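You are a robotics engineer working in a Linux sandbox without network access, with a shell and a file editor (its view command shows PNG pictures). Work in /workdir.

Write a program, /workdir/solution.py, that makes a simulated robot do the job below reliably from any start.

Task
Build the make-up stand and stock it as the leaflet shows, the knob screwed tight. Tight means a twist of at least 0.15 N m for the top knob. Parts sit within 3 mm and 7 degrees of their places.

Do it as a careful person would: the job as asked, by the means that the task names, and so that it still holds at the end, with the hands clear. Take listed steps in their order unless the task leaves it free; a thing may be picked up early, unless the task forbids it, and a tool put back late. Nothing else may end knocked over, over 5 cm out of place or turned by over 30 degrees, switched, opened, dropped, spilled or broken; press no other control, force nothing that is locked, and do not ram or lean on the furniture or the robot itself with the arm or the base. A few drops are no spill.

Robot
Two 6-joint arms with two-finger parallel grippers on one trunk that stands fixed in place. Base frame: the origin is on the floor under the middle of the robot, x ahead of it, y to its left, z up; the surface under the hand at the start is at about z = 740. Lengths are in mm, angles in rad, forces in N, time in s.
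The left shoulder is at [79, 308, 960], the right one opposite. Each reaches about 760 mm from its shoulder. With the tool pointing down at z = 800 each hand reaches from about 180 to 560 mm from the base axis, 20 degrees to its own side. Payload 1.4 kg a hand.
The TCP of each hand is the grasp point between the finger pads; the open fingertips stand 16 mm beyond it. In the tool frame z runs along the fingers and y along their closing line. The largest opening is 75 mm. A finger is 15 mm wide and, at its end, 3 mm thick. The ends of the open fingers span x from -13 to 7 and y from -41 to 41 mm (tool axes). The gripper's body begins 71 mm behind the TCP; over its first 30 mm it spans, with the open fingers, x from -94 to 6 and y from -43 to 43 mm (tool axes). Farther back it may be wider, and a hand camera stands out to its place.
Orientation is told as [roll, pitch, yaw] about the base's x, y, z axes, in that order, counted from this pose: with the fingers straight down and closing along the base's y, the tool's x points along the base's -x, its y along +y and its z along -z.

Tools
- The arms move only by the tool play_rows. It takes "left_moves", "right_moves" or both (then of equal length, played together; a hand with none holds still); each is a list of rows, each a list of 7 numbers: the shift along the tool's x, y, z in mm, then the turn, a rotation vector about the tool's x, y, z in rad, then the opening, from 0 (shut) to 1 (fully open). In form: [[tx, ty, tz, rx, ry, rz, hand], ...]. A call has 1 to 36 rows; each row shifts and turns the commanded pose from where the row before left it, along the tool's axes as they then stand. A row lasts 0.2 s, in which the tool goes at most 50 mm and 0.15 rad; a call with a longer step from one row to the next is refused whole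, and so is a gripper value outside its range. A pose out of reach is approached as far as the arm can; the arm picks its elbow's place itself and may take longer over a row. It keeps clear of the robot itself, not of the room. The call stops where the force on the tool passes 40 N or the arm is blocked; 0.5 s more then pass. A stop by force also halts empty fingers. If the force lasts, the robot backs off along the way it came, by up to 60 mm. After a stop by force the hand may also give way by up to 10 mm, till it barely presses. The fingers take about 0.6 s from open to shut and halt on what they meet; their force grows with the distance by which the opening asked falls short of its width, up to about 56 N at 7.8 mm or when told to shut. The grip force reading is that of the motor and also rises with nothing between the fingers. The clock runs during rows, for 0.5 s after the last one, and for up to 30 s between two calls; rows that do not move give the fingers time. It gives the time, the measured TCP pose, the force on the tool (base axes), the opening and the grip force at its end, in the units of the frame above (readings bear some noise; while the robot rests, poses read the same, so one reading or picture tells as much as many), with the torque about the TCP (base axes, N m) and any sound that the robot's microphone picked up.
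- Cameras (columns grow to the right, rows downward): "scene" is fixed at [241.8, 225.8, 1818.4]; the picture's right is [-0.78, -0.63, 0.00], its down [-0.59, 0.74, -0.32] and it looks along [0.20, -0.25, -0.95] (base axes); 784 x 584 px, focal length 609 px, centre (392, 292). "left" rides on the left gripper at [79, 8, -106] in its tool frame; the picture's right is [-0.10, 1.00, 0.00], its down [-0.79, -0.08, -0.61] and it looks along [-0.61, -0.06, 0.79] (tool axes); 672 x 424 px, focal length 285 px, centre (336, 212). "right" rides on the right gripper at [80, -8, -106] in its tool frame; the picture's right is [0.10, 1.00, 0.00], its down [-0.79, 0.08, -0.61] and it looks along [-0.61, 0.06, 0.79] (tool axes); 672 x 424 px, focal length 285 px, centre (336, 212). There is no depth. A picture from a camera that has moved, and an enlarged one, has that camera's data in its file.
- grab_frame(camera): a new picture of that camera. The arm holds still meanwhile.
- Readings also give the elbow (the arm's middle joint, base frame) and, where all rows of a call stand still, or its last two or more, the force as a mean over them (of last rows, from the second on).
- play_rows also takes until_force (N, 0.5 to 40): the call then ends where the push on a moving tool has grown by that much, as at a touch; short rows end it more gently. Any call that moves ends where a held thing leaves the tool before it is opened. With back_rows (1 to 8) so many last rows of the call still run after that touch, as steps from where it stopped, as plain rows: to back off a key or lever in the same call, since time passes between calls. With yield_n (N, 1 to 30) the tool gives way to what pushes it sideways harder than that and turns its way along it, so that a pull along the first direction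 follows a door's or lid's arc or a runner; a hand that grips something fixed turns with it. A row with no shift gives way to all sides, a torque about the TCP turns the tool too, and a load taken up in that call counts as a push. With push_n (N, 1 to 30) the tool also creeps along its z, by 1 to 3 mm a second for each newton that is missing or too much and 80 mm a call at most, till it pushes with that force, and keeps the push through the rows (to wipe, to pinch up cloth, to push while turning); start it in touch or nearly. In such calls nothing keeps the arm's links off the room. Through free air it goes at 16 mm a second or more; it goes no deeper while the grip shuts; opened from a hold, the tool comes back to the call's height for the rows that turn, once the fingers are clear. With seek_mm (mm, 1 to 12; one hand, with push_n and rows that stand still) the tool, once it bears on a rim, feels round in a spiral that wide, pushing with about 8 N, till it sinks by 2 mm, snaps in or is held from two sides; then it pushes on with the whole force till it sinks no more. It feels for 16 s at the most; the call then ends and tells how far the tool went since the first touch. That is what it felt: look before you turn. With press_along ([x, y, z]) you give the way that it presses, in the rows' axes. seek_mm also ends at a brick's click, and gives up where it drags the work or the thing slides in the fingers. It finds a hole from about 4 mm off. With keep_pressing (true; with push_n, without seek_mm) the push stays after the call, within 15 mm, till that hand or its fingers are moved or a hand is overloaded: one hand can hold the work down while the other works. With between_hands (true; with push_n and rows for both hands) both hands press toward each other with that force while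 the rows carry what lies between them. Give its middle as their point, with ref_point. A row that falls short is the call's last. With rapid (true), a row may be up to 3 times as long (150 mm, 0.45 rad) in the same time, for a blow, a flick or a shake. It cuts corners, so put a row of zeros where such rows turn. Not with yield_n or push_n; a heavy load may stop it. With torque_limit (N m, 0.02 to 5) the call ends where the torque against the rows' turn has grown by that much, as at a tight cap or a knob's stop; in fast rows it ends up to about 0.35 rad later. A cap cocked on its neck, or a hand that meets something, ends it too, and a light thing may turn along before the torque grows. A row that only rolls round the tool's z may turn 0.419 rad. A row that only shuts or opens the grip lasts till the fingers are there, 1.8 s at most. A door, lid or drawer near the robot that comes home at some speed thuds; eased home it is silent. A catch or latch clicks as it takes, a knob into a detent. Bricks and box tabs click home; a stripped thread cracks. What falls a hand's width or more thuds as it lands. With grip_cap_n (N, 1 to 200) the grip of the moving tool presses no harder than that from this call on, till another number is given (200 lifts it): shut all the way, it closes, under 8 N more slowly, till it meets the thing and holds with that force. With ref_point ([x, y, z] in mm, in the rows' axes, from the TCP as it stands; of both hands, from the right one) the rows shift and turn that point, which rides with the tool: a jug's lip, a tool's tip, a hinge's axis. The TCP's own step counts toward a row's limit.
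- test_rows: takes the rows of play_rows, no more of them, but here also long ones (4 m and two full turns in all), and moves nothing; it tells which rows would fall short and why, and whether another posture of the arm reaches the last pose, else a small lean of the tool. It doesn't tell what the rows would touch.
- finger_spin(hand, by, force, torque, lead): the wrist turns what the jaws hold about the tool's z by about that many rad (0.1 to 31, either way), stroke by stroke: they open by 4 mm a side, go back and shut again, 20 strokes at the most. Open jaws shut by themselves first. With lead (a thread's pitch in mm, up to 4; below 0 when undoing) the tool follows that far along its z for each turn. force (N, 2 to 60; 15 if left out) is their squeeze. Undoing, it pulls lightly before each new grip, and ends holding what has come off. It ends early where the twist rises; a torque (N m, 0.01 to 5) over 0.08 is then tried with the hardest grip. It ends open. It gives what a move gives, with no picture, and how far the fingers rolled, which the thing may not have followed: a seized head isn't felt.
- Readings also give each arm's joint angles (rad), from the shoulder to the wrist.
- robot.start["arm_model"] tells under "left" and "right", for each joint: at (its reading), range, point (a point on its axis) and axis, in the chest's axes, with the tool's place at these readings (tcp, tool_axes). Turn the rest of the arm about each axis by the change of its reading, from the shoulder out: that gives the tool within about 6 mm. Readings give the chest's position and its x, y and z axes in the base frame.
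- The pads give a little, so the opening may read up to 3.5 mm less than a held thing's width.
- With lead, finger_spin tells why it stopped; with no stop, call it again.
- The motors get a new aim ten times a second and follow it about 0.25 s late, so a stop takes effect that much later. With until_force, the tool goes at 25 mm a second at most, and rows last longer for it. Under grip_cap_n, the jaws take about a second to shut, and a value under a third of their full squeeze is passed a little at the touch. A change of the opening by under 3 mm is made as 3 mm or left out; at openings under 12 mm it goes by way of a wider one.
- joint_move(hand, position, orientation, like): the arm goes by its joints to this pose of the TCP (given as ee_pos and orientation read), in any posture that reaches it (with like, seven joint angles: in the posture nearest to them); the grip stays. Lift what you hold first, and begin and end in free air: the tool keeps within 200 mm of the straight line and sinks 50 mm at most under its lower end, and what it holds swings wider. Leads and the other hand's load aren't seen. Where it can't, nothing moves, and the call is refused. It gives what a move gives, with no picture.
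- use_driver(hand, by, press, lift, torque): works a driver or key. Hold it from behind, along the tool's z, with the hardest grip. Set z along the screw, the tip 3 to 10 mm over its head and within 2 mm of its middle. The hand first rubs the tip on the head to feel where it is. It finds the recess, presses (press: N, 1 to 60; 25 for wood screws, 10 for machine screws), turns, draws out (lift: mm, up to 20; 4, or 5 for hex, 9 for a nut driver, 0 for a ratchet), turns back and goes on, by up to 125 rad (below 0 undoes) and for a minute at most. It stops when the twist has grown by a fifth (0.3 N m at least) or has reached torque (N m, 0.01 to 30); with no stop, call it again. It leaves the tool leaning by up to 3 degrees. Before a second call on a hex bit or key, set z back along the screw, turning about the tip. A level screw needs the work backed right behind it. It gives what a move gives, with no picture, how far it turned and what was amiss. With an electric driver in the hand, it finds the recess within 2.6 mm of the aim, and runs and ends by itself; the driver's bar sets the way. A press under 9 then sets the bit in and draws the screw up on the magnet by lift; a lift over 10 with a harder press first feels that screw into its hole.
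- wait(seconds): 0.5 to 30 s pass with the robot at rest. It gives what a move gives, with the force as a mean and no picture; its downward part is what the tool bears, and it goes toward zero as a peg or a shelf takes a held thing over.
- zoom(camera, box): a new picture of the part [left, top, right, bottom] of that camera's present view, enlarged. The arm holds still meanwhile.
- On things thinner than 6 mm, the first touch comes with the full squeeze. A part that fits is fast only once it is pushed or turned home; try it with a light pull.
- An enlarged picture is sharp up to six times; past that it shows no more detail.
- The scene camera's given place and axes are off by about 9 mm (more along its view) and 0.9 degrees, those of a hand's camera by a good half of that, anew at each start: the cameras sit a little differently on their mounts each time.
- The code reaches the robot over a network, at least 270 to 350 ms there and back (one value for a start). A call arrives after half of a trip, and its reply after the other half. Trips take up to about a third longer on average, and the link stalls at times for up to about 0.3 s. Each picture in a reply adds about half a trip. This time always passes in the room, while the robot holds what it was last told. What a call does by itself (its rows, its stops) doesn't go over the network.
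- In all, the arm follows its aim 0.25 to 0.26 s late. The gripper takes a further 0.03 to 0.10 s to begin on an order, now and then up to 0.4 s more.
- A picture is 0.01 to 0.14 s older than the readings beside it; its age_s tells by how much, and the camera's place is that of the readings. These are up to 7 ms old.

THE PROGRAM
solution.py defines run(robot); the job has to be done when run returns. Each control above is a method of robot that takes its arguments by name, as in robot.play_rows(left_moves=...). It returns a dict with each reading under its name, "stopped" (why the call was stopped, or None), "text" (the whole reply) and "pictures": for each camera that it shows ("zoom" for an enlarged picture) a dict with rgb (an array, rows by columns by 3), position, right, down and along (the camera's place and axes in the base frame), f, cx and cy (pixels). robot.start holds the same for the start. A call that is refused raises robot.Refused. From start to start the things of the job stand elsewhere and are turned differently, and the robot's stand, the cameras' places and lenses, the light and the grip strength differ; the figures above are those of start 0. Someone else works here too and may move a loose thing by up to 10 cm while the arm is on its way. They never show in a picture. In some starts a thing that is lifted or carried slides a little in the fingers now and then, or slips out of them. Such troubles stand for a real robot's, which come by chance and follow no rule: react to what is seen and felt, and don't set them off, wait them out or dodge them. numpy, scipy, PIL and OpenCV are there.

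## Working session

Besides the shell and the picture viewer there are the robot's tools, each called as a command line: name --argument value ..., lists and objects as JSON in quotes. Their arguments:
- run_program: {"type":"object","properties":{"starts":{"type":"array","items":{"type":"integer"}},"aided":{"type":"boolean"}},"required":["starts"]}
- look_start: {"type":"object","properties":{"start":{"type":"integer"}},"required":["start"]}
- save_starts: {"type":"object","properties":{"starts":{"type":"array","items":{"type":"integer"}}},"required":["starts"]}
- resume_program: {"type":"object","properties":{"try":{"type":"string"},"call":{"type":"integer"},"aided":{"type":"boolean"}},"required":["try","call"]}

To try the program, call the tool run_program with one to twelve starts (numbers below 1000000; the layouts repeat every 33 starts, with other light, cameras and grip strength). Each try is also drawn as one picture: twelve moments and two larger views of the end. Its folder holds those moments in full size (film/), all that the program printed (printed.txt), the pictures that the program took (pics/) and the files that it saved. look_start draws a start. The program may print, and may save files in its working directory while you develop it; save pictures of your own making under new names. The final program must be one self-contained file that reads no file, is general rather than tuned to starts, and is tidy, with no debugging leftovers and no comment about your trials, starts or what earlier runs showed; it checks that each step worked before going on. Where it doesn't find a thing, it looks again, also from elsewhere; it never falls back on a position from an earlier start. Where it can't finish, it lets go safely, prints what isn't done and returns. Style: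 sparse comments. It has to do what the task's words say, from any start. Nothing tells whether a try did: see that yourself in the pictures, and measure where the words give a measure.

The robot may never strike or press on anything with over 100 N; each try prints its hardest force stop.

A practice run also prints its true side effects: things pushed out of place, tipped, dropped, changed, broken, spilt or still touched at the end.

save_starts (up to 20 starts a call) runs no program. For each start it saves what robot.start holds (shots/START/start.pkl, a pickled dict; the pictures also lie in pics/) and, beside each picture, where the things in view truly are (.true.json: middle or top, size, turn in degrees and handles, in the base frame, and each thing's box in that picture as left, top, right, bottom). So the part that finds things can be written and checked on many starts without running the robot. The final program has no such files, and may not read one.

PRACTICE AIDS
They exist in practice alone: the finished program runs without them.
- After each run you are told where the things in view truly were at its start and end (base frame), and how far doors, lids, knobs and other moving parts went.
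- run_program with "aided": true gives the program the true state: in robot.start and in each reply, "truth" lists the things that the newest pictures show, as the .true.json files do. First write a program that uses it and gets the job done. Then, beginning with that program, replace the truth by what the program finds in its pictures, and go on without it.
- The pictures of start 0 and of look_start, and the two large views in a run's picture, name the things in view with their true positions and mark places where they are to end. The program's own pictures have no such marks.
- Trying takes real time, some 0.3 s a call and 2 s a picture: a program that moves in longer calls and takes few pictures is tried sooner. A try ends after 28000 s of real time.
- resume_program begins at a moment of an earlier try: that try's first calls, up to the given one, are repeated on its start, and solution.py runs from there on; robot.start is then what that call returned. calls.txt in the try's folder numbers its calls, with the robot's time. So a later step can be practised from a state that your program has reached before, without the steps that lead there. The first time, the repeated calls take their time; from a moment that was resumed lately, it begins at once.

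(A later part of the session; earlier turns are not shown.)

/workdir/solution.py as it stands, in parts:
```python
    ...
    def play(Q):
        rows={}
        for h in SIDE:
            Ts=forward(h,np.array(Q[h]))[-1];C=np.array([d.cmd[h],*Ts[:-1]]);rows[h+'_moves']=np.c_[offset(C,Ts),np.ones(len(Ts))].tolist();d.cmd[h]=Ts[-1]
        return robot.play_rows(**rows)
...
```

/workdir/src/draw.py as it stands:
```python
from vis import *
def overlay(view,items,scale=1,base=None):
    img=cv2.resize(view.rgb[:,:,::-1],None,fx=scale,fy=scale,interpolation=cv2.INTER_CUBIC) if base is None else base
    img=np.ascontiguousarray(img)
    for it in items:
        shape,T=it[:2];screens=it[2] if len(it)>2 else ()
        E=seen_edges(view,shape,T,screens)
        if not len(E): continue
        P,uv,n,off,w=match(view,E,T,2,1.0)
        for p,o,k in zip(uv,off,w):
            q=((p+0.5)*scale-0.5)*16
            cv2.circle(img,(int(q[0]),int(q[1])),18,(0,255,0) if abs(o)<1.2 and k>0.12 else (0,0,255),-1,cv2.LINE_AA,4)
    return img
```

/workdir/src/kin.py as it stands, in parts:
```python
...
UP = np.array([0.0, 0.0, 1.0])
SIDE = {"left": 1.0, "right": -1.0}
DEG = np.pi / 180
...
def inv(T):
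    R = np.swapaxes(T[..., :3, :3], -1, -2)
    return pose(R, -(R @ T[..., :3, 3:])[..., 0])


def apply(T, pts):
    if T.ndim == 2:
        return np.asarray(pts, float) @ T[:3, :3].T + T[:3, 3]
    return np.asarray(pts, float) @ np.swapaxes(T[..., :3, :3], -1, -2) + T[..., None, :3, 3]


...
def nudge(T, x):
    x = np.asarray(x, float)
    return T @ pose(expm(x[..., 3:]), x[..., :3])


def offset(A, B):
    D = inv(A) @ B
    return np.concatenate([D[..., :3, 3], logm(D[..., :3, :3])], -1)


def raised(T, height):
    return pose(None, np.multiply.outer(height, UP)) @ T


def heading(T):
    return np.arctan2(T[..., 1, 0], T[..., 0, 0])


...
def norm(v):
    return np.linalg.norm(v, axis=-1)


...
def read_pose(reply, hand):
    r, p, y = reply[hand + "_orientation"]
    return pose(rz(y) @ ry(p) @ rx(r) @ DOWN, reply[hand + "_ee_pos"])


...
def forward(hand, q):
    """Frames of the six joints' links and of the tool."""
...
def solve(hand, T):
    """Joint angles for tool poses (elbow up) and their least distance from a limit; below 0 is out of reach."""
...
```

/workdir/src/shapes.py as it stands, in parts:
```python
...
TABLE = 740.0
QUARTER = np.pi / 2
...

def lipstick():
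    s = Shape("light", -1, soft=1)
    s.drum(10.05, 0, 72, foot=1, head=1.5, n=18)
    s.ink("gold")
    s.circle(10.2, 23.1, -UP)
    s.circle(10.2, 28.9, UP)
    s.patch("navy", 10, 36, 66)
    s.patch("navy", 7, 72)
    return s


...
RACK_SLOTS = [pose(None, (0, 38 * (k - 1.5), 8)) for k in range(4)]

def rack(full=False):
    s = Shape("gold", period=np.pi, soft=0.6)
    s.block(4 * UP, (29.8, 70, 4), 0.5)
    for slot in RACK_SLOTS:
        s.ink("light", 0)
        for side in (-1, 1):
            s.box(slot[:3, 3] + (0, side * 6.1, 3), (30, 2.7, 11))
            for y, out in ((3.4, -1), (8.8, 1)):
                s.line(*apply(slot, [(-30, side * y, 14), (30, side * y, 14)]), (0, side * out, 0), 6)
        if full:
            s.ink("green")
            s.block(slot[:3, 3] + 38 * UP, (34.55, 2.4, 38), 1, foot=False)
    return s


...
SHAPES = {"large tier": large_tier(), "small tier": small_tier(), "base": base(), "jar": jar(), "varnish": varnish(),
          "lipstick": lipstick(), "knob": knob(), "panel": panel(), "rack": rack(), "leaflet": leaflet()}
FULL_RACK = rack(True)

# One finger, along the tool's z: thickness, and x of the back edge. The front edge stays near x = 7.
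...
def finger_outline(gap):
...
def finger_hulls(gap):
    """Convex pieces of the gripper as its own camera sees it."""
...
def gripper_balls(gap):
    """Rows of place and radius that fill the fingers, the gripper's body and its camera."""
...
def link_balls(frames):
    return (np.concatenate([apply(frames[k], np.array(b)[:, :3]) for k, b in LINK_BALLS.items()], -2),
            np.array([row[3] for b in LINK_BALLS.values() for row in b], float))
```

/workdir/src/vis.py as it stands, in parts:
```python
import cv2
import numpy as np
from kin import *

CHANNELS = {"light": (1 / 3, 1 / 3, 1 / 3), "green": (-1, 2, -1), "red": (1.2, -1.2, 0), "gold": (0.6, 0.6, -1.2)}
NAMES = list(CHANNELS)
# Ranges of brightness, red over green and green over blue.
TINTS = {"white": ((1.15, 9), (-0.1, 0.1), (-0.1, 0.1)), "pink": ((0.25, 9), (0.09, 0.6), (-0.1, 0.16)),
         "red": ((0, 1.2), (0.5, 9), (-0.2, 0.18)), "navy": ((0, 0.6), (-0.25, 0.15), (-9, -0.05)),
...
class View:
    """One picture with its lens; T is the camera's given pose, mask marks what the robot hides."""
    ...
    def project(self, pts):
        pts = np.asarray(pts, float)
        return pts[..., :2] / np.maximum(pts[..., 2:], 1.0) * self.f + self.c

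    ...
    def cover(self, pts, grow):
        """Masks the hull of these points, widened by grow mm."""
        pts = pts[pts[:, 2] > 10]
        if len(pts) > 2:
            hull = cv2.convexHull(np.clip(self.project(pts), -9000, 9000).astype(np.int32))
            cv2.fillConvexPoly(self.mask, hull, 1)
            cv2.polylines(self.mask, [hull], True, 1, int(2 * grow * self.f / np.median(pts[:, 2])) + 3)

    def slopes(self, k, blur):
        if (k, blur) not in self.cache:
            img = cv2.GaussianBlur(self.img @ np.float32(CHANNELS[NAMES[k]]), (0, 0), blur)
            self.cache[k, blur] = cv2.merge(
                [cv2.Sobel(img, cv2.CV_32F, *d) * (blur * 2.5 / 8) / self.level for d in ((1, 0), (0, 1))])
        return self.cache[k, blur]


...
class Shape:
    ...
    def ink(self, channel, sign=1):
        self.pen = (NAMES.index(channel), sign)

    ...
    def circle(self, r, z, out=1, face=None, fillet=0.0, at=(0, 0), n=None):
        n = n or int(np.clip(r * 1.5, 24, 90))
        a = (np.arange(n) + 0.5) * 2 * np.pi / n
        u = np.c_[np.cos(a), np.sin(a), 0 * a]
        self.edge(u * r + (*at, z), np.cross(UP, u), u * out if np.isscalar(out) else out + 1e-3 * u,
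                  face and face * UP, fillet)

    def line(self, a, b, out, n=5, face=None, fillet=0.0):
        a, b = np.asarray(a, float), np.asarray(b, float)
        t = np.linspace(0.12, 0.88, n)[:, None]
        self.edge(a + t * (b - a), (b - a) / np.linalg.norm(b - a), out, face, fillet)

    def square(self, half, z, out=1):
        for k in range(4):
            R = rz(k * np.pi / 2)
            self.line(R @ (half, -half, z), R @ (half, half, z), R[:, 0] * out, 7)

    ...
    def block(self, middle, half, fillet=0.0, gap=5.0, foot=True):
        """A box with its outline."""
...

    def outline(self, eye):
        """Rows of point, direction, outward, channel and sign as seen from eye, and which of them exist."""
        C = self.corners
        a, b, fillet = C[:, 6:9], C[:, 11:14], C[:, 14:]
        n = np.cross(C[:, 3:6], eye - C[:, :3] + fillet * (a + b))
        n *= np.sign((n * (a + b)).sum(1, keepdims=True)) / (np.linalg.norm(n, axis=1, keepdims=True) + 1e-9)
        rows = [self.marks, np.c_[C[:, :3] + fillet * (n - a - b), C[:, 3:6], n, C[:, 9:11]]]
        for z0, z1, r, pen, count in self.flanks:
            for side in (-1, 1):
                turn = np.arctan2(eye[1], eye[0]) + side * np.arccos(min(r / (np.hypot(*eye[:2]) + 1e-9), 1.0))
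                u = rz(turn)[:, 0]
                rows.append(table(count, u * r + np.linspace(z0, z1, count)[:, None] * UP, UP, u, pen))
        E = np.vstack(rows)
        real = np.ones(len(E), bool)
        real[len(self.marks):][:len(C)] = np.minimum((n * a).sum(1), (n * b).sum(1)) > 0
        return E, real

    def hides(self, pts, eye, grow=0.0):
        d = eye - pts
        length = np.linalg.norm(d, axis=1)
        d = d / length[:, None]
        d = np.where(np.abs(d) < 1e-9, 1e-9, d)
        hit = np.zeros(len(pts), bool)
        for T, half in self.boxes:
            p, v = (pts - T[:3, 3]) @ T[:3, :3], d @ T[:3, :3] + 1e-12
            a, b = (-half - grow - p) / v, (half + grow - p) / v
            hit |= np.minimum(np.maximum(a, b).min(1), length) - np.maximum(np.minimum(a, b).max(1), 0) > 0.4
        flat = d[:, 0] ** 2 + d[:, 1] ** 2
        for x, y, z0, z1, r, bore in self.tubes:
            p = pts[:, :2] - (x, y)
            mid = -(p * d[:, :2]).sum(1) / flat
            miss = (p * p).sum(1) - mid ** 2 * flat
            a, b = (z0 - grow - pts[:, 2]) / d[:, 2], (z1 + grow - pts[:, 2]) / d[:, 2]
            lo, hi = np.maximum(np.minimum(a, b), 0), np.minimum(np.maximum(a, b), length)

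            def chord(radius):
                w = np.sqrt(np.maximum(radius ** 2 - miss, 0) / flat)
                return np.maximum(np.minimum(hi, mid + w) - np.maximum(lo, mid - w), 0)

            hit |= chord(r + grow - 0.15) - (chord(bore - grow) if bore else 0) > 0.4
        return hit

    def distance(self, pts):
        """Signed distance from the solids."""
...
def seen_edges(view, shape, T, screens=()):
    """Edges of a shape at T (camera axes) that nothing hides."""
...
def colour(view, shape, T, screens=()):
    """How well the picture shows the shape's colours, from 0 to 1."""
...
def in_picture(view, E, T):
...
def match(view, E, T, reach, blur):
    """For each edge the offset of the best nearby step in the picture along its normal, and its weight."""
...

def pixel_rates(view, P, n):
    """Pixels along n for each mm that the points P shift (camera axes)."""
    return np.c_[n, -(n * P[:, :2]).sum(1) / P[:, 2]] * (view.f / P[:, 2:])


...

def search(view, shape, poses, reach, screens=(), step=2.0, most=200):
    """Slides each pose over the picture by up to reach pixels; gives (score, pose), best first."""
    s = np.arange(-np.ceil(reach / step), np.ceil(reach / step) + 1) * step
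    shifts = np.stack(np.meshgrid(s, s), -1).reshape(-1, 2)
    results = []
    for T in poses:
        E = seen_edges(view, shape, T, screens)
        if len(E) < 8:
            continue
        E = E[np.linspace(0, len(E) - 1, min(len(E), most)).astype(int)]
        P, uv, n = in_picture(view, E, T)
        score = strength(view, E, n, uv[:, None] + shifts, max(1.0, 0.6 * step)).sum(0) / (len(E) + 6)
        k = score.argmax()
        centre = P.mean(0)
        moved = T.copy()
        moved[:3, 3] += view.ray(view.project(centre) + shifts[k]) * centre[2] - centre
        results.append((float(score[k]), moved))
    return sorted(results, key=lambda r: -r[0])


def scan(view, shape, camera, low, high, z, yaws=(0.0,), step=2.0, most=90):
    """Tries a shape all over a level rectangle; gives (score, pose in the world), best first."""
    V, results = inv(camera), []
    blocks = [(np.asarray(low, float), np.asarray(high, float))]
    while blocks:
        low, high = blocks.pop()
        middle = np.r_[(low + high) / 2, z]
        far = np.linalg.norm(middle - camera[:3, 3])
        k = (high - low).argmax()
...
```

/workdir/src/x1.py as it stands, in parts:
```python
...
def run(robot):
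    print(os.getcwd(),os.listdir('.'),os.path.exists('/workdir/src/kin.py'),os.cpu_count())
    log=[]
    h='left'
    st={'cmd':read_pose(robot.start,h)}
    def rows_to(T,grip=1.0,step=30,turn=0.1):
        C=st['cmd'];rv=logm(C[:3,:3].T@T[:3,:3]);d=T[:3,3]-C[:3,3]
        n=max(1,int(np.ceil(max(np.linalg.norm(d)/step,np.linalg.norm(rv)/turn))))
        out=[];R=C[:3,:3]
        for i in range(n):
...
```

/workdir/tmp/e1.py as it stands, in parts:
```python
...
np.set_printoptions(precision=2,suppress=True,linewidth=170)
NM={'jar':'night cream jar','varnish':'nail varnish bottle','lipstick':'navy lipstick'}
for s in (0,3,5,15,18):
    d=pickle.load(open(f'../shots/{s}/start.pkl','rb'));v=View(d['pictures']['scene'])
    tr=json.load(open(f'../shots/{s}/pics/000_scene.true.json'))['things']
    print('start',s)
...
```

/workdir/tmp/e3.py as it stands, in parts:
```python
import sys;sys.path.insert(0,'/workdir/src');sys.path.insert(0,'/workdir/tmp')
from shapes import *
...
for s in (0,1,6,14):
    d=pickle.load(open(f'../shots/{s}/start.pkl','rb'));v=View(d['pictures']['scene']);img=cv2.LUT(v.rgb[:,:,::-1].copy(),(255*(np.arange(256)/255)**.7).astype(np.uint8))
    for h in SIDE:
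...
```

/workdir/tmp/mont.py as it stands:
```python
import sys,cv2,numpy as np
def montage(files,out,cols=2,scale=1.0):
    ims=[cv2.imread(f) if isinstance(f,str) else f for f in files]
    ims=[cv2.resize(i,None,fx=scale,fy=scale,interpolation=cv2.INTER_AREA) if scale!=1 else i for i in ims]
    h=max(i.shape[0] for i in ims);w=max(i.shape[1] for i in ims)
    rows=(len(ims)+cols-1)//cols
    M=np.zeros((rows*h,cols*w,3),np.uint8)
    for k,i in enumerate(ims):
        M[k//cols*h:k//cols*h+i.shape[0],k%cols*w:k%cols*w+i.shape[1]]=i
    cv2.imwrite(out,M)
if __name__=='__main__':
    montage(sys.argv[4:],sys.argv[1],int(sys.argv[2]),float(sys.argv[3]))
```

```bash
cd /workdir && python3 - <<'E'
import re
s=open('src/vis.py').read()
s=s.replace("import cv2\nimport numpy as np\n","from functools import cached_property\n\nimport cv2\nimport numpy as np\n")
a=s.index("def pixel_rates");b=s.index("def search(")
s=s[:a]+'''def pixel_rates(view, pts, T, n):
    """Pixels along n by which points of a shape move for each unit of its twist."""
    P = apply(T, pts)
    J = np.c_[n, -(n * P[:, :2]).sum(1) / P[:, 2]] * (view.f / P[:, 2:]) @ T[:3, :3]
    return np.c_[J, np.cross(pts, J)]


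Fit = namedtuple("Fit", "T quality count info")


def fit(view, shape, T, prior, spread, screens=(), reaches=(5, 3, 2, 2)):
    """Pose of a shape (camera axes) from its edges; spread is the prior's covariance. All edges may lie a bit outward."""
    W = np.zeros((7, 7))
    W[:6, :6], W[6, 6] = np.linalg.inv(spread), (0.25 + 0.1 * view.f / T[2, 3]) ** -2
    swell = 0.0
    for reach in reaches:
        E = seen_edges(view, shape, T, screens)
        if not len(E):
            return Fit(T, 0.0, 0, np.zeros((6, 6)))
        P, uv, n, off, w = match(view, E, T, reach, 1.0 if reach <= 4 else 1.6)
        goal = uv + n * off[:, None]
        for _ in range(3):
            r = ((goal - view.project(apply(T, E[:, :3]))) * n).sum(1) - swell
            J = np.c_[pixel_rates(view, E[:, :3], T, n), np.ones(len(E))]
            k = w / (1 + (r / (0.4 * reach)) ** 2) ** 2 / (0.4 * reach) ** 2
            H = J.T @ (J * k[:, None]) + W
            step = np.linalg.solve(H, J.T @ (k * r) + W @ np.r_[offset(T, prior), -swell])
            T, swell = nudge(T, step[:6]), swell + step[6]
    good = (np.abs(r) < 1.2 + 0.15 * view.f / P[:, 2]) & (w > 0.15)
    return Fit(T, good.mean(), len(good), (H - W)[:6, :6] - np.outer(H[6, :6], H[6, :6]) / H[6, 6])


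'''+s[b:]
s=s.replace('''def scan(view''','''def register(view, shape, prior, spread, screens=(), grain=2.0):
    """Fits a shape after trying out the shifts, and the two other motions, that its spread allows."""
    E = seen_edges(view, shape, prior, screens)
    if len(E) < 10:
        return Fit(prior, 0.0, 0, np.zeros((6, 6)))
    values, axes = np.linalg.eigh(spread)
    L = axes * np.sqrt(np.maximum(values, 0))
    _, _, n = in_picture(view, E, prior)
    du, dv = (pixel_rates(view, E[:, :3], prior, np.tile(e, (len(E), 1))) @ L for e in np.eye(2))
    reach = 3 * max(norm(du.mean(0)), norm(dv.mean(0)))
    _, sizes, ways = np.linalg.svd((n[:, :1] * (du - du.mean(0)) + n[:, 1:] * (dv - dv.mean(0))) / np.sqrt(len(E)), False)
    counts = np.minimum((2.5 * sizes[:2] / (1.5 * grain) + 0.3).astype(int), (8, 2))
    starts = [prior]
    if reach > 4 or counts.any():
        grid = np.stack(np.meshgrid(*(np.arange(-k, k + 1) * 2.5 / (k + 0.5) for k in counts)), -1).reshape(-1, 2)
        found = search(view, shape, nudge(prior, grid @ ways[:2] @ L.T), min(reach, 120), screens, max(grain, reach / 22))
        starts = [T for score, T in found[:3] if score > 0.85 * found[0][0]] or starts
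    fits = [fit(view, shape, T, prior, spread, screens, (7, 5, 3, 2, 2) if reach > 20 else (5, 3, 2, 2)) for T in starts]
    return max(fits, key=lambda f: f.quality - 0.004 * surprise(offset(prior, f.T), spread))


def surprise(x, spread):
    return x @ np.linalg.solve(spread, x)


def scan(view''')
s=s.replace('''    def outline(self, eye):''','''    @cached_property
    def bounds(self):
        """Radius and height of an upright cylinder that holds the solids."""
        rims = [(np.hypot(x, y) + r, z1) for x, y, _, z1, r, _ in self.tubes]
        for T, half in self.boxes:
            rims += [(np.hypot(x, y), z) for x, y, z in apply(T, CUBE * half)]
        return np.max(rims, 0)

    def outline(self, eye):''')
s=s.replace('NAMES = list(CHANNELS)\n','NAMES = list(CHANNELS)\nCUBE = np.array([(x, y, z) for x in (-1, 1) for y in (-1, 1) for z in (-1, 1)], float)\n')
s=s.replace('''    def slopes(self''','''    def blot(self, pts, radii):
        for (u, v), z, r in zip(np.clip(self.project(pts), -9000, 9000), pts[:, 2], radii):
            if z > r + 5:
                cv2.circle(self.mask, (int(u), int(v)), int(r * self.f / z) + 1, 1, -1)

    def slopes(self''')
s=s.replace("np.linalg.norm(","norm(").replace(", axis=1, keepdims=True)",")[:, None]").replace(", axis=1)",")")
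open('src/vis.py','w').write(s)
s=open('src/kin.py').read()
s=s.replace('''def raised(''','''def adjoint(T):
    """Turns a twist in T's own axes into the same motion in its parent's."""
    R = T[:3, :3]
    return np.block([[R, np.cross(T[:3, 3], R.T).T], [np.zeros((3, 3)), R]])


def raised(''')
open('src/kin.py','w').write(s)
E
grep -n "norm(" src/vis.py
cat > src/world.py <<'E'
from shapes import *

STATES = 240
STANDING = np.array([30, 30, 0.1, 0.001, 0.001, 0.3])
PLAY = np.array([0.12, 0.035, 0.035, 0.035, 0.035, 0.035]) * DEG
WOBBLE = np.array([0.7, 0.7, 0.7, 0.003, 0.003, 0.003])


class Filter:
    """A Kalman filter over the errors of the arms, the cameras and the things."""

    def __init__(self):
        self.P = np.zeros((STATES, STATES))
        self.members, self.used = [], 0

    def claim(self, member, sigma):
        member.filter, member.at = self, slice(self.used, self.used + len(sigma))
        self.members.append(member)
        self.used += len(sigma)
        self.fade(member.at, 0, sigma)

    def fade(self, at, keep, sigma):
        self.P[at] *= keep
        self.P[:, at] *= keep
        self.P[at, at] += np.diag((1 - keep ** 2) * np.square(sigma))

    def spread(self, J):
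        return J @ self.P @ J.T

    def learn(self, J, pull, shrink):
        K = self.P @ J.T
        self.P -= K @ shrink @ K.T
        self.P = (self.P + self.P.T) / 2
        for member in self.members:
            member.correct((K @ pull)[member.at])


class Frame:
    """An uncertain pose in a parent frame, or in the room."""

    def __init__(self, kalman, parent, T, sigma):
        self.parent, self.T = parent, T
        kalman.claim(self, sigma)

    def pose(self):
        return self.parent.pose() @ self.T if self.parent else self.T

    def rates(self):
        J = adjoint(inv(self.T)) @ self.parent.rates() if self.parent else np.zeros((6, STATES))
        J[:, self.at] += np.eye(6)
        return J

    def correct(self, x):
        self.T = nudge(self.T, x)

    def within(self, other):
        """The pose in another frame, and how it depends on the filter's state."""
        if other is None:
            return self.pose(), self.rates()
        T = inv(other.pose()) @ self.pose()
        return T, self.rates() - adjoint(inv(T)) @ other.rates()

    def attach(self, parent):
        F = np.eye(STATES)
        self.T, F[self.at] = self.within(parent)
        self.parent, self.filter.P = parent, self.filter.spread(F)

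    def reset(self, parent, T, sigma):
        self.parent, self.T = parent, T
        self.filter.fade(self.at, 0, sigma)

    def loosen(self, sigma, pivot=(0, 0, 0)):
        A = adjoint(pose(None, pivot))
        self.filter.P[self.at, self.at] += A * np.square(sigma) @ A.T

    def constrain(self, other, T, sigma):
        """Takes it as known that this frame lies at T in the other."""
        now, J = self.within(other)
        W = np.linalg.inv(self.filter.spread(J) + np.diag(np.square(sigma)))
        self.filter.learn(J, W @ offset(now, T), W)

    def rides(self, other):
        return self is other or isinstance(self.parent, Frame) and self.parent.rides(other)


class Joints:
    """The end of an arm as it truly stands: the joint readings with their offsets, sag and play."""

    def __init__(self, kalman, hand, q):
        self.hand, self.q, self.x = hand, q, np.zeros(15)
        kalman.claim(self, np.r_[np.array([1.5, 2, 2, 2, 2, 2, 0.6, 0.6, 0.6]) * DEG, PLAY])

    def basis(self, q):
        frames = forward(self.hand, q)
        weight = (frames[4][:3, 3] + frames[6][:3, 3]) / 2
        levers = [(weight - T[:3, 3]) @ frames[0][:3, 0] / 400 for T in frames[1:4]]
        return np.hstack([np.eye(6), np.eye(6)[:, 1:4] * levers, np.eye(6)])

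    def true(self, q=None):
        q = self.q if q is None else q
        return q + self.basis(q) @ self.x

    def pose(self):
        return forward(self.hand, self.true())[-1]

    def rates(self):
        J = np.zeros((6, STATES))
        J[:, self.at] = offset(self.pose(), forward(self.hand, self.true() + 1e-5 * np.eye(6))[-1]).T / 1e-5 @ self.basis(self.q)
        return J

    def correct(self, x):
        self.x = self.x + x


class Hand:
    """What is known of one arm, its fingers and its camera."""

    def __init__(self, kalman, name, start):
        self.name, self.filter, self.read = name, kalman, read_pose(start, name)
        self.gap = start[name + "_finger_gap"]
        self.joints = Joints(kalman, name, solve(name, self.read)[0])
        flange = Frame(kalman, self.joints, pose(), [1.5] * 3 + [0.005] * 3)
        self.tool = Frame(kalman, flange, pose(), WOBBLE)
        view = View(start["pictures"][name])
        self.mount = inv(self.read) @ view.T
        self.eye = Frame(kalman, self.tool, inv(self.find_fingers(view)), [0.3] * 3 + [0.002] * 3)

    def find_fingers(self, view):
        shape, given = finger_outline(self.gap), inv(self.mount)
        shifts = np.mgrid[-12:13:4, -12:13:4, -18:19:3].reshape(3, -1).T
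        start = search(view, shape, given @ pose(None, shifts), 4)[0][1]
        found = fit(view, shape, start, given, np.diag([36, 36, 36, 6e-5, 6e-5, 6e-5]), reaches=(6, 5, 4, 3, 2, 2))
        return found.T if found.quality > 0.6 else given

    def moved_to(self, read):
        way = norm(offset(self.read, read) * (1, 1, 1, 150, 150, 150))
        if way > 0.25:
            self.read, self.joints.q = read, solve(self.name, read)[0]
            keep = np.exp(-way / 2)
            self.joints.x[9:] *= keep
            self.filter.fade(slice(self.joints.at.stop - 6, self.joints.at.stop), keep, PLAY)
            keep = np.exp(-way / 200)
            self.tool.T = nudge(pose(), keep * offset(pose(), self.tool.T))
            self.filter.fade(self.tool.at, keep, WOBBLE)

    def balls(self):
        pts, radii = link_balls(forward(self.name, self.joints.true()))
        grip = gripper_balls(self.gap)
        return np.vstack([pts, apply(self.tool.pose(), grip[:, :3])]), np.r_[radii, grip[:, 3]]


class Thing(Frame):
    def __init__(self, kalman, kind, parent, T, sigma):
        super().__init__(kalman, parent, T, sigma)
        self.kind, self.shape = kind, SHAPES[kind]
        self.seat, self.lost = None, False

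    def middle(self):
        return apply(self.pose(), UP * self.shape.bounds[1] / 2)

    def size(self):
        return np.hypot(self.shape.bounds[0], self.shape.bounds[1] / 2)


COUNTS = {"leaflet": 1, "large tier": 1, "rack": 1, "small tier": 1, "base": 1, "lipstick": 4, "varnish": 4, "jar": 4, "knob": 1}
TURNS = {"leaflet": np.arange(-24, 25, 4) * DEG, "rack": np.arange(0, 180, 9) * DEG}
AREA = np.array([(220, -700), (880, 700)])


class World:
    """Finds the things in pictures and keeps track of them."""

    def __init__(self, robot):
        self.robot, self.filter, self.things = robot, Filter(), []
        self.hands = {name: Hand(self.filter, name, robot.start) for name in SIDE}
        self.eyes = {name: hand.eye for name, hand in self.hands.items()}
        self.eyes["scene"] = Frame(self.filter, None, View(robot.start["pictures"]["scene"]).T, [6, 6, 10] + [0.012] * 3)
        self.lenses = {name: View(robot.start["pictures"][name]) for name in self.eyes}

    def all(self, kind):
        return [t for t in self.things if t.kind == kind]

    def one(self, kind):
        return self.all(kind)[0]

    def note(self, reply):
        for name, hand in self.hands.items():
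            hand.moved_to(read_pose(reply, name))
            hand.gap = reply[name + "_finger_gap"]

    def picture(self, camera, around=None):
        """Takes a picture; around gives points that an enlarged one has to hold."""
        lens = self.lenses[camera]
        if around is None:
            return self.view(camera, self.robot.grab_frame(camera=camera)["pictures"][camera])
        uv = np.clip(lens.project(apply(inv(self.eyes[camera].pose()), around)), 0, (lens.w, lens.h))
        full = np.array([lens.w, lens.h]) / 2
        half = full * np.clip((np.ptp(uv, axis=0) / 2 / full).max(), 0.17, 1)
        centre = np.clip((uv.min(0) + uv.max(0)) / 2, half, 2 * full - half)
        box = [int(v) for v in (*(centre - half), *(centre + half))]
        return self.view(camera, self.robot.zoom(camera=camera, box=box)["pictures"]["zoom"])

    def view(self, camera, pic):
        view = View(pic, self.lenses[camera].white)
        view.eye = self.eyes[camera]
        if view.f > 1.2 * self.lenses[camera].f:
            view.grey = self.lenses[camera].grey
        if camera in self.hands:
            hand = self.hands[camera]
            hand.moved_to(view.T @ inv(hand.mount))
            for hull in finger_hulls(hand.gap):
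                view.cover(apply(inv(hand.eye.T), hull), 0.8)
        for name, hand in self.hands.items():
            if name != camera:
                pts, radii = hand.balls()
                view.blot(apply(inv(view.eye.pose()), pts), radii + 8)
        return view

    def screens(self, view, T, size, skip=None):
        """What may hide a thing at T (camera axes)."""
        V, found = inv(view.eye.pose()), []
        for t in self.things:
            p, q = apply(V, t.middle()), T[:3, 3]
            along = np.clip(p @ q / (q @ q), 0, 1)
            if t is not skip and not t.lost and norm(p - along * q) < t.size() + 2 * size * along:
                found.append((t.shape, V @ t.pose(), 0.0 if t.shape.bounds[0] > 50 else 1.0))
        return found

    def measure(self, view, thing, shape=None):
        """Refines a thing's pose from a picture: True if it is there, False if not, None if the picture can't tell."""
        shape = shape or thing.shape
        T, J = thing.within(view.eye)
        middle = apply(T, UP * shape.bounds[1] / 2)
        if middle[2] < 30:
            return None
        screens = self.screens(view, T, thing.size(), thing)
        way, dot = middle @ T[:3, :3] / norm(middle), middle[2] / view.f
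        floor = np.zeros((6, 6))
        floor[:3, :3] = np.eye(3) * (0.15 + 0.3 * dot) ** 2 + np.outer(way, way) * (0.003 * norm(middle)) ** 2
        floor[3:, 3:] = np.eye(3) * ((0.15 + 0.2 * dot) / thing.size()) ** 2
        A = adjoint(pose(None, UP * shape.bounds[1] / 2))
        S = self.filter.spread(J) + A @ floor @ A.T
        found = register(view, shape, T, S, screens)
        self.trace(view, thing, shape, T, S, found, screens)
        E, real = shape.outline(inv(T)[:3, 3])
        share = found.count / max((~shape.hides(E[real, :3], inv(T)[:3, 3], -shape.soft)).sum(), 1)
        if found.count < 15 or share < 0.25:
            return None
        x = offset(T, found.T)
        if found.quality < 0.5 or surprise(x, S) > 30 or colour(view, shape, found.T, screens) < 0.3:
            return False if share > 0.6 else None
        self.filter.learn(J, np.linalg.solve(S, x), np.linalg.solve(np.eye(6) + found.info @ S, found.info))
        return True

    def trace(self, *args):
        pass

    def candidates(self, view, kind, low, high, skip=None):
        """Places on the table where the picture shows a thing of this kind that is not yet known."""
        shape, camera = FULL_RACK if kind == "rack" else SHAPES[kind], view.eye.pose()
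        rough, tried, found = shape.rough or shape, [], []
        others = [t for t in self.things if t is not skip and not t.lost and t.kind != "leaflet"]
        for score, T in scan(view, rough, camera, low, high, TABLE, TURNS.get(kind, (0.0,))):
            if score < 0.15 or len(tried) > 4 + 2 * COUNTS[kind]:
                break
            if any(norm(T[:2, 3] - p) < 18 for p in tried) or any(
                    t.shape.distance(apply(inv(t.pose()), [T[:3, 3] + 5 * UP]))[0] < 0.5 * min(shape.bounds[0], 30) for t in others):
                continue
            tried.append(T[:2, 3])
            T = inv(camera) @ T
            screens = self.screens(view, T, shape.bounds[0], skip)
            sigma = np.array([3, 3, 8, 0.015, 0.015, 0.33 if shape.period == QUARTER else 0.06])
            f = register(view, shape, T, np.diag(sigma ** 2), screens)
            found.append((f.quality * f.count / (f.count + 12), colour(view, shape, f.T, screens), score, camera @ f.T))
        return found
E
cat > tmp/g2.py <<'E'
import sys;sys.path.insert(0,'/workdir/src');sys.path.insert(0,'/workdir/tmp')
from world import *
import pickle,json,time
from draw import overlay
from mont import montage
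np.set_printoptions(precision=2,suppress=True,linewidth=170)
NM={'jar':'night cream jar','varnish':'nail varnish bottle','lipstick':'navy lipstick','rack':'divider panel'}
class R: pass
ims=[]
for s in map(int,sys.argv[2:]):
    r=R();r.start=pickle.load(open(f'../shots/{s}/start.pkl','rb'));t=time.time();w=World(r)
    v=w.view('scene',r.start['pictures']['scene'])
    tr=json.load(open(f'../shots/{s}/pics/000_scene.true.json'))['things']
    print('start',s,'%.1f'%(time.time()-t));items=[]
    for k in sys.argv[1].split(','):
        k=k.replace('_',' ');t=time.time();c=sorted(w.candidates(v,k,*AREA),key=lambda c:-c[0]*c[1]);o=[]
        for q,col,sc,W in c[:COUNTS[k]+2]:
            tt=[x for x in tr if x['name']==NM.get(k,k) and np.linalg.norm(np.array(x['centre'][:2])-W[:2,3])<35]
            o.append(f"{q:.2f}/{col:.1f}/{sc:.2f}{'*' if tt else ''}")
        items+=[(FULL_RACK if k=='rack' else SHAPES[k],inv(v.T)@x[3]) for x in c[:COUNTS[k]] if x[0]*x[1]>.3]
        print(' ',k,'%.1fs'%(time.time()-t),' '.join(o))
    im=overlay(v,items);im[v.mask>0]//=2;ims.append(im)
montage(ims,'a.png',2)
E
cd tmp && rm -f a.png && python3 g2.py leaflet,large_tier,rack,small_tier,base,lipstick,varnish,jar,knob 0 3 5 6
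```

```text
113:        self.edge(a + t * (b - a), (b - a) / norm(b - a), out, face, fillet)
171:        n *= np.sign((n * (a + b)).sum(1, keepdims=True)) / (norm(n)[:, None] + 1e-9)
185:        length = norm(d)
216:            best = np.minimum(best, norm(np.maximum(g, 0)) + np.minimum(g.max(1), 0))
237:        ok = view.shows(P) & (((eye - pts) * out).sum(1) > 0.25 * norm(eye - pts)) & ~shape.hides(pts, eye, -1.0)
253:    n = np.c_[-along[:, 1], along[:, 0]] / (norm(along)[:, None] + 1e-9)
346:    reach = 3 * max(norm(du.mean(0)), norm(dv.mean(0)))
369:        far = norm(middle - camera[:3, 3])
start 0 0.4
  leaflet 2.1s 0.80/1.0/0.33 0.77/1.0/0.63 0.60/1.0/0.32
  large tier 0.3s 0.75/1.0/0.61* 0.19/1.0/0.17 0.14/1.0/0.17
  rack 3.7s 0.93/1.0/0.45* 0.71/1.0/0.39* 0.71/1.0/0.33*
  small tier 0.3s 0.93/1.0/0.53* 0.35/1.0/0.34 0.34/1.0/0.34
  base 0.3s 0.79/1.0/0.40 0.47/0.5/0.21 0.25/0.5/0.25
  lipstick 0.2s 0.67/1.0/0.61* 0.67/1.0/0.58 0.64/1.0/0.54* 0.63/1.0/0.58* 0.48/0.5/0.27 0.37/0.0/0.34
  varnish 0.2s 0.75/0.9/0.65* 0.72/0.8/0.63 0.72/0.8/0.62* 0.68/0.8/0.63* 0.32/0.1/0.25 0.29/0.0/0.26
  jar 0.2s 0.59/1.0/0.45* 0.50/1.0/0.37* 0.47/1.0/0.40* 0.46/1.0/0.40* 0.37/0.4/0.34 0.29/0.4/0.25
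  knob 0.1s 0.38/0.7/0.26 0.24/0.8/0.27 0.37/0.5/0.25
start 3 0.4
  leaflet 3.7s 0.81/1.0/0.58 0.63/1.0/0.34 0.55/1.0/0.38
  large tier 0.7s 0.75/1.0/0.46* 0.30/1.0/0.17 0.24/1.0/0.15
  rack 9.5s 0.94/1.0/0.49* 0.68/1.0/0.33* 0.65/1.0/0.32*
  small tier 0.7s 0.84/1.0/0.47* 0.44/1.0/0.28 0.40/1.0/0.34
  base 0.5s 0.79/1.0/0.47 0.38/0.8/0.21 0.56/0.5/0.24
  lipstick 0.5s 0.72/1.0/0.37* 0.71/1.0/0.30 0.69/1.0/0.60* 0.70/1.0/0.63* 0.75/0.9/0.27* 0.69/1.0/0.59
  varnish 0.5s 0.78/0.6/0.33* 0.80/0.6/0.66* 0.78/0.6/0.62 0.66/0.6/0.49* 0.45/0.3/0.27* 0.45/0.0/0.31
  jar 0.5s 0.70/1.0/0.48* 0.62/1.0/0.44* 0.60/1.0/0.44* 0.59/0.5/0.29 0.35/0.3/0.25 0.27/0.4/0.24
  knob 0.3s 0.79/1.0/0.64 0.46/0.9/0.33 0.41/0.9/0.34
start 5 0.5
  leaflet 6.3s 0.88/1.0/0.56 0.86/1.0/0.30 0.48/1.0/0.31
  large tier 0.8s 0.77/1.0/0.39* 0.54/1.0/0.16* 0.12/1.0/0.15
  rack 10.9s 0.95/1.0/0.44* 0.68/1.0/0.34* 0.64/1.0/0.32*
  small tier 0.8s 0.90/1.0/0.49* 0.27/1.0/0.35 0.26/1.0/0.29
  base 0.6s 0.79/1.0/0.48 0.34/0.7/0.24 0.26/0.7/0.22
  lipstick 0.7s 0.73/1.0/0.33* 0.72/1.0/0.33* 0.73/1.0/0.36* 0.70/1.0/0.63 0.70/1.0/0.63 0.70/1.0/0.64*
  varnish 0.7s 0.74/0.8/0.62* 0.74/0.8/0.62 0.74/0.8/0.62* 0.73/0.8/0.54* 0.37/0.4/0.25 0.33/0.0/0.32
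  jar 0.6s 0.69/1.0/0.48* 0.67/1.0/0.44* 0.64/1.0/0.45* 0.63/0.9/0.43* 0.35/0.3/0.25 0.22/0.4/0.23
  knob 0.3s 0.79/1.0/0.62 0.42/1.0/0.31 0.39/1.0/0.33
start 6 0.5
  leaflet 6.2s 0.79/1.0/0.50 0.60/1.0/0.48 0.60/1.0/0.46
  large tier 1.0s 0.84/1.0/0.17* 0.83/1.0/0.53* 0.30/1.0/0.16
  rack 10.3s 0.95/1.0/0.39* 0.69/1.0/0.30* 0.67/1.0/0.30*
  small tier 0.8s 0.48/1.0/0.24 0.31/1.0/0.30 0.30/1.0/0.25
  base 0.6s 0.82/1.0/0.50 0.57/0.7/0.31 0.54/0.5/0.21
  lipstick 0.6s 0.79/1.0/0.63* 0.79/1.0/0.44* 0.72/1.0/0.38* 0.34/0.2/0.32 0.38/0.0/0.29 0.42/0.0/0.42
  varnish 0.6s 0.75/0.9/0.68 0.77/0.8/0.67* 0.71/0.6/0.53* 0.30/0.3/0.26 0.36/0.0/0.28 0.48/0.0/0.33
  jar 0.7s 0.69/1.0/0.51* 0.69/1.0/0.52* 0.60/1.0/0.45* 0.57/1.0/0.35* 0.35/0.5/0.22 0.44/0.4/0.36
  knob 0.3s 0.80/1.0/0.66 0.36/0.9/0.31 0.35/0.9/0.29
```

View /workdir/tmp/a.png

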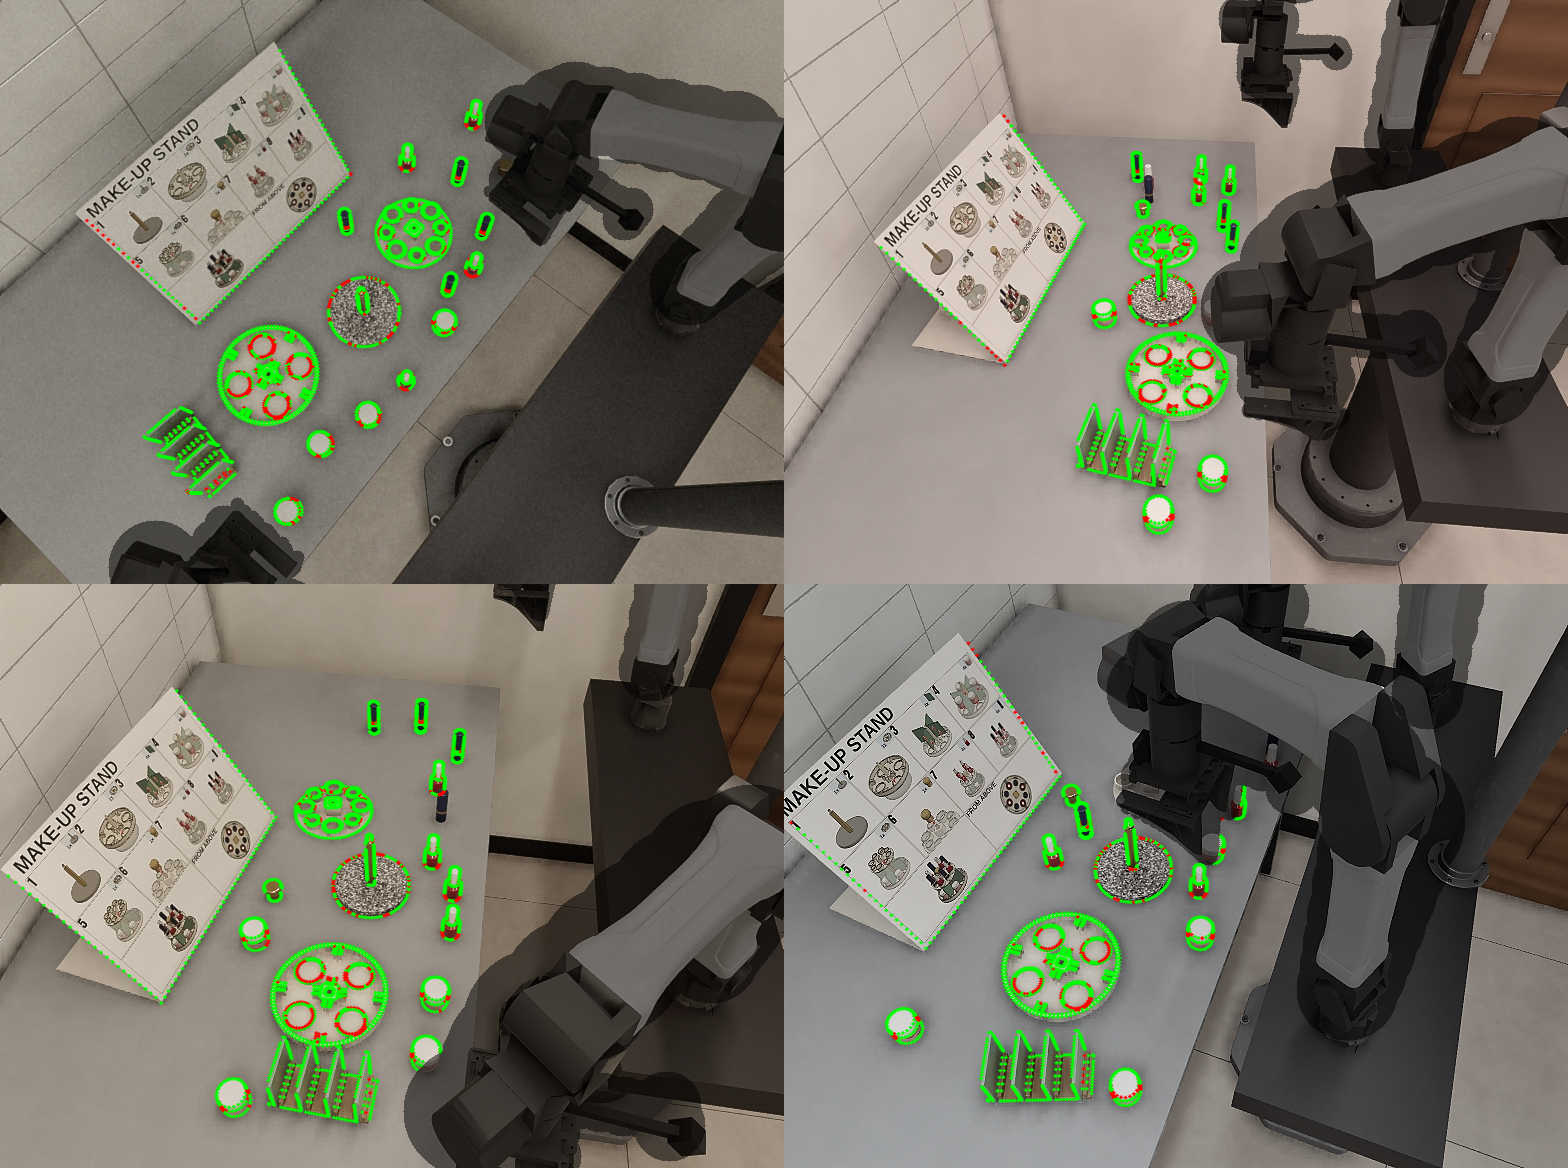

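```bash
cd /workdir && python3 - <<'E'
s=open('src/world.py').read()
a=s.index("    def candidates(")
s=s[:a]+'''    def look(self, view, things=None):
        """Measures things in a picture, the large ones first; gives those that were seen."""
        seen = []
        for t in sorted(things or self.things, key=lambda t: -t.shape.bounds[0]):
            if t.lost or t.kind == "leaflet":
                continue
            there = self.measure(view, t)
            if there is False and t.parent is None:
                there = self.relocate(view, t)
            if there:
                seen.append(t)
        return seen

    def relocate(self, view, thing):
        here = thing.pose()[:2, 3]
        for T in self.candidates(view, thing.kind, here - 130, here + 130, thing):
            return self.settle(view, thing, T)
        return False

    def settle(self, view, thing, T):
        thing.reset(None, T, STANDING * (1, 1, 1, 1, 1, 0.3 if thing.shape.period else 0))
        thing.constrain(None, pose(rz(heading(T)), (*T[:2, 3], TABLE)), (6, 6, 0.01, 1e-4, 1e-4, 0.1))
        thing.lost = False
        return self.measure(view, thing)

    def candidates(self, view, kind, low, high, skip=None):
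        """Poses on the table, best first, at which the picture shows a thing of this kind that is not yet known."""
        shape, camera = SHAPES[kind], view.eye.pose()
        taken = [(t.pose()[:2, 3], t.shape.bounds[0]) for t in self.things
                 if t is not skip and not t.lost and t.parent is None and t.kind not in ("leaflet", "rack")]
        if kind == "rack":
            shape = rack([t.T for t in self.all("panel") if t.parent is skip] if skip else RACK_SLOTS)
        tried, found = [], []
        for score, T in scan(view, shape.rough or shape, camera, low, high, TABLE, TURNS.get(kind, (0.0,))):
            if score < 0.2 or len(tried) > 5 + 3 * COUNTS[kind]:
                break
            if all(norm(T[:2, 3] - p) > r for p, r in tried + taken):
                tried.append((T[:2, 3], 14))
                T = inv(camera) @ T
                screens = self.screens(view, T, shape.bounds[0], skip)
                sigma = np.array([3, 3, 4, 0.015, 0.015, 0.33 if shape.period == QUARTER else 0.06])
                f = register(view, shape, T, np.diag(sigma ** 2), screens)
                quality = f.quality * f.count / (f.count + 12)
                if quality > (0.44 if COUNTS[kind] > 1 else 0.6) and colour(view, shape, f.T, screens) > 0.55:
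                    found.append((quality + score, camera @ f.T))
        best = []
        for _, T in sorted(found, key=lambda f: -f[0]):
            if all(norm(T[:2, 3] - p) > r + 0.6 * shape.bounds[0] for p, r in taken):
                eye = camera[:3, 3]
                best.append(pose(rz(heading(T)), eye + (T[:3, 3] - eye) * (TABLE - eye[2]) / (T[2, 3] - eye[2])))
                taken.append((T[:2, 3], shape.bounds[0]))
        return best

    def missing(self):
        return [kind for kind, count in COUNTS.items() if sum(not t.lost for t in self.all(kind)) < count]

    def discover(self, view):
        """Searches the picture for whatever is missing."""
        for kind in self.missing():
            for T in self.candidates(view, kind, *AREA):
                if kind not in self.missing():
                    break
                lost = [t for t in self.all(kind) if t.lost]
                thing = lost[0] if lost else Thing(self.filter, kind, None, T, STANDING)
                self.settle(view, thing, T)
                if not lost:
                    self.things.append(thing)
                    if kind == "rack":
                        self.things += [Thing(self.filter, "panel", thing, slot, RACKED) for slot in RACK_SLOTS]
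'''
s=s.replace("PLAY =","RACKED = np.array([2, 0.4, 0.2, 0.02, 0.002, 0.01])\nPLAY =",1)
s=s.replace('''        found = register(view, shape, T, S, screens)
''','''        if COUNTS.get(thing.kind) != 1 and np.trace(S[:3, :3]) - way @ S[:3, :3] @ way > 250:
            return None
        found = register(view, shape, T, S, screens)
''')
open('src/world.py','w').write(s)
s=open('src/shapes.py').read()
s=s.replace("def rack(full=False):","def rack(panels=()):").replace('''        if full:
            s.ink("green")
            s.block(slot[:3, 3] + 38 * UP, (34.55, 2.4, 38), 1, foot=False)
''','''    s.ink("green")
    for T in panels:
        s.block(T[:3, 3] + 38 * UP, (34.55, 2.4, 38), 1, foot=False)
''').replace("FULL_RACK = rack(True)\n","")
open('src/shapes.py','w').write(s)
E
cat > tmp/g3.py <<'E'
import sys;sys.path.insert(0,'/workdir/src');sys.path.insert(0,'/workdir/tmp')
from world import *
import pickle,json,time
from draw import overlay
from mont import montage
np.set_printoptions(precision=1,suppress=True,linewidth=170)
NM={'jar':'night cream jar','varnish':'nail varnish bottle','lipstick':'navy lipstick','panel':'divider panel'}
class R: pass
class W(World):
    def trace(s,view,thing,shape,T,S,f,screens):
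        view.items=getattr(view,'items',[])+[(shape,f.T,screens)]
        if f.count>=15: s.log.append(f"{thing.kind[:3]}:{f.quality:.2f}/{f.count}/{surprise(offset(T,f.T),S):.0f}")
ims=[];V=len(sys.argv)<6
for s in map(int,sys.argv[1:]):
    r=R();r.start=pickle.load(open(f'../shots/{s}/start.pkl','rb'));t=time.time();w=W(r);w.log=[]
    tr=sum([json.load(open(f'../shots/{s}/pics/000_{c}.true.json'))['things'] for c in('scene','left','right')],[])
    for c in('scene','left','right'):
        v=w.view(c,r.start['pictures'][c]);w.log=[];seen=w.look(v)
        if V: print(c,len(seen),' '.join(w.log))
        if c=='scene' or len(seen)>2: w.discover(v)
        im=overlay(v,getattr(v,'items',[]));im[v.mask>0]//=2
        if c!='scene': ims.append(im)
    E=[];bad=[]
    for th in w.things:
        tt=[np.array(x['centre'][:2])-th.middle()[:2] for x in tr if x['name']==NM.get(th.kind,th.kind)]
        if tt:
            e=min(tt,key=norm)
            if norm(e)<35:E.append(e)
            else: bad.append(th.kind)
    E=np.array(E)
    print('start',s,'%.0fs'%(time.time()-t),'missing',w.missing(),'unmatched',bad,'err',E.mean(0),E.std(0),[np.degrees(h.joints.x[:6]) for h in w.hands.values()] if V else '')
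    pickle.dump([(t.kind,t.pose()) for t in w.things],open(f'lay{s}.pkl','wb'))
if V: montage(ims,'a.png',2)
E
cd tmp && rm -f a.png && python3 g3.py 0 6
```

```text
scene 0 
left 11 lar:0.83/196/8 rac:0.93/30/4 sma:0.95/109/1 bas:0.86/199/3 pan:1.00/26/1 pan:0.50/28/0 pan:0.50/30/0 pan:0.72/50/0 jar:0.77/97/4 jar:0.84/95/2 jar:0.85/96/2 var:0.87/68/1 lip:0.88/94/2
right 11 lar:0.65/530/3 sma:0.98/385/8 bas:0.85/192/0 jar:0.80/96/0 jar:0.76/34/0 var:0.84/87/2 var:0.86/87/0 var:0.74/88/1 lip:0.78/96/2 lip:0.80/94/0 lip:0.78/95/0
start 0 17s missing [] unmatched ['lipstick', 'varnish'] err [ 7.  -4.6] [3.3 0.5] [array([-2.4, -3.2,  2.1, -1.8, -0.7, -2.5]), array([ 1.3, -1.1,  1.3,  0.8,  1.6,  3.8])]
scene 0 
left 16 lar:0.80/426/8 rac:0.88/51/1 bas:0.84/192/1 pan:0.97/40/0 pan:0.80/41/0 pan:0.93/43/0 pan:1.00/50/0 jar:0.64/95/0 jar:0.87/79/2 jar:0.84/95/1 jar:0.78/95/1 kno:1.00/22/0 var:0.89/87/1 var:0.78/85/1 var:0.83/87/0 lip:0.81/86/0
right 18 lar:0.73/597/2 rac:0.87/52/0 sma:0.99/494/2 bas:0.79/84/1 pan:1.00/26/0 pan:0.74/23/0 pan:0.95/19/0 pan:0.94/18/0 jar:0.86/96/1 jar:0.86/96/0 jar:0.74/96/1 kno:1.00/48/0 var:0.81/86/0 var:0.78/86/1 var:0.76/88/0 lip:0.81/32/0 lip:0.86/96/0 lip:0.84/38/0
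start 6 18s missing [] unmatched ['varnish', 'lipstick'] err [-9.3  1.4] [2.9 2. ] [array([-0.2,  2.8, -3.1,  1.9,  0.6, -3.6]), array([-1.3,  0.5, -0.9, -0.3, -0.7, -3.4])]
```

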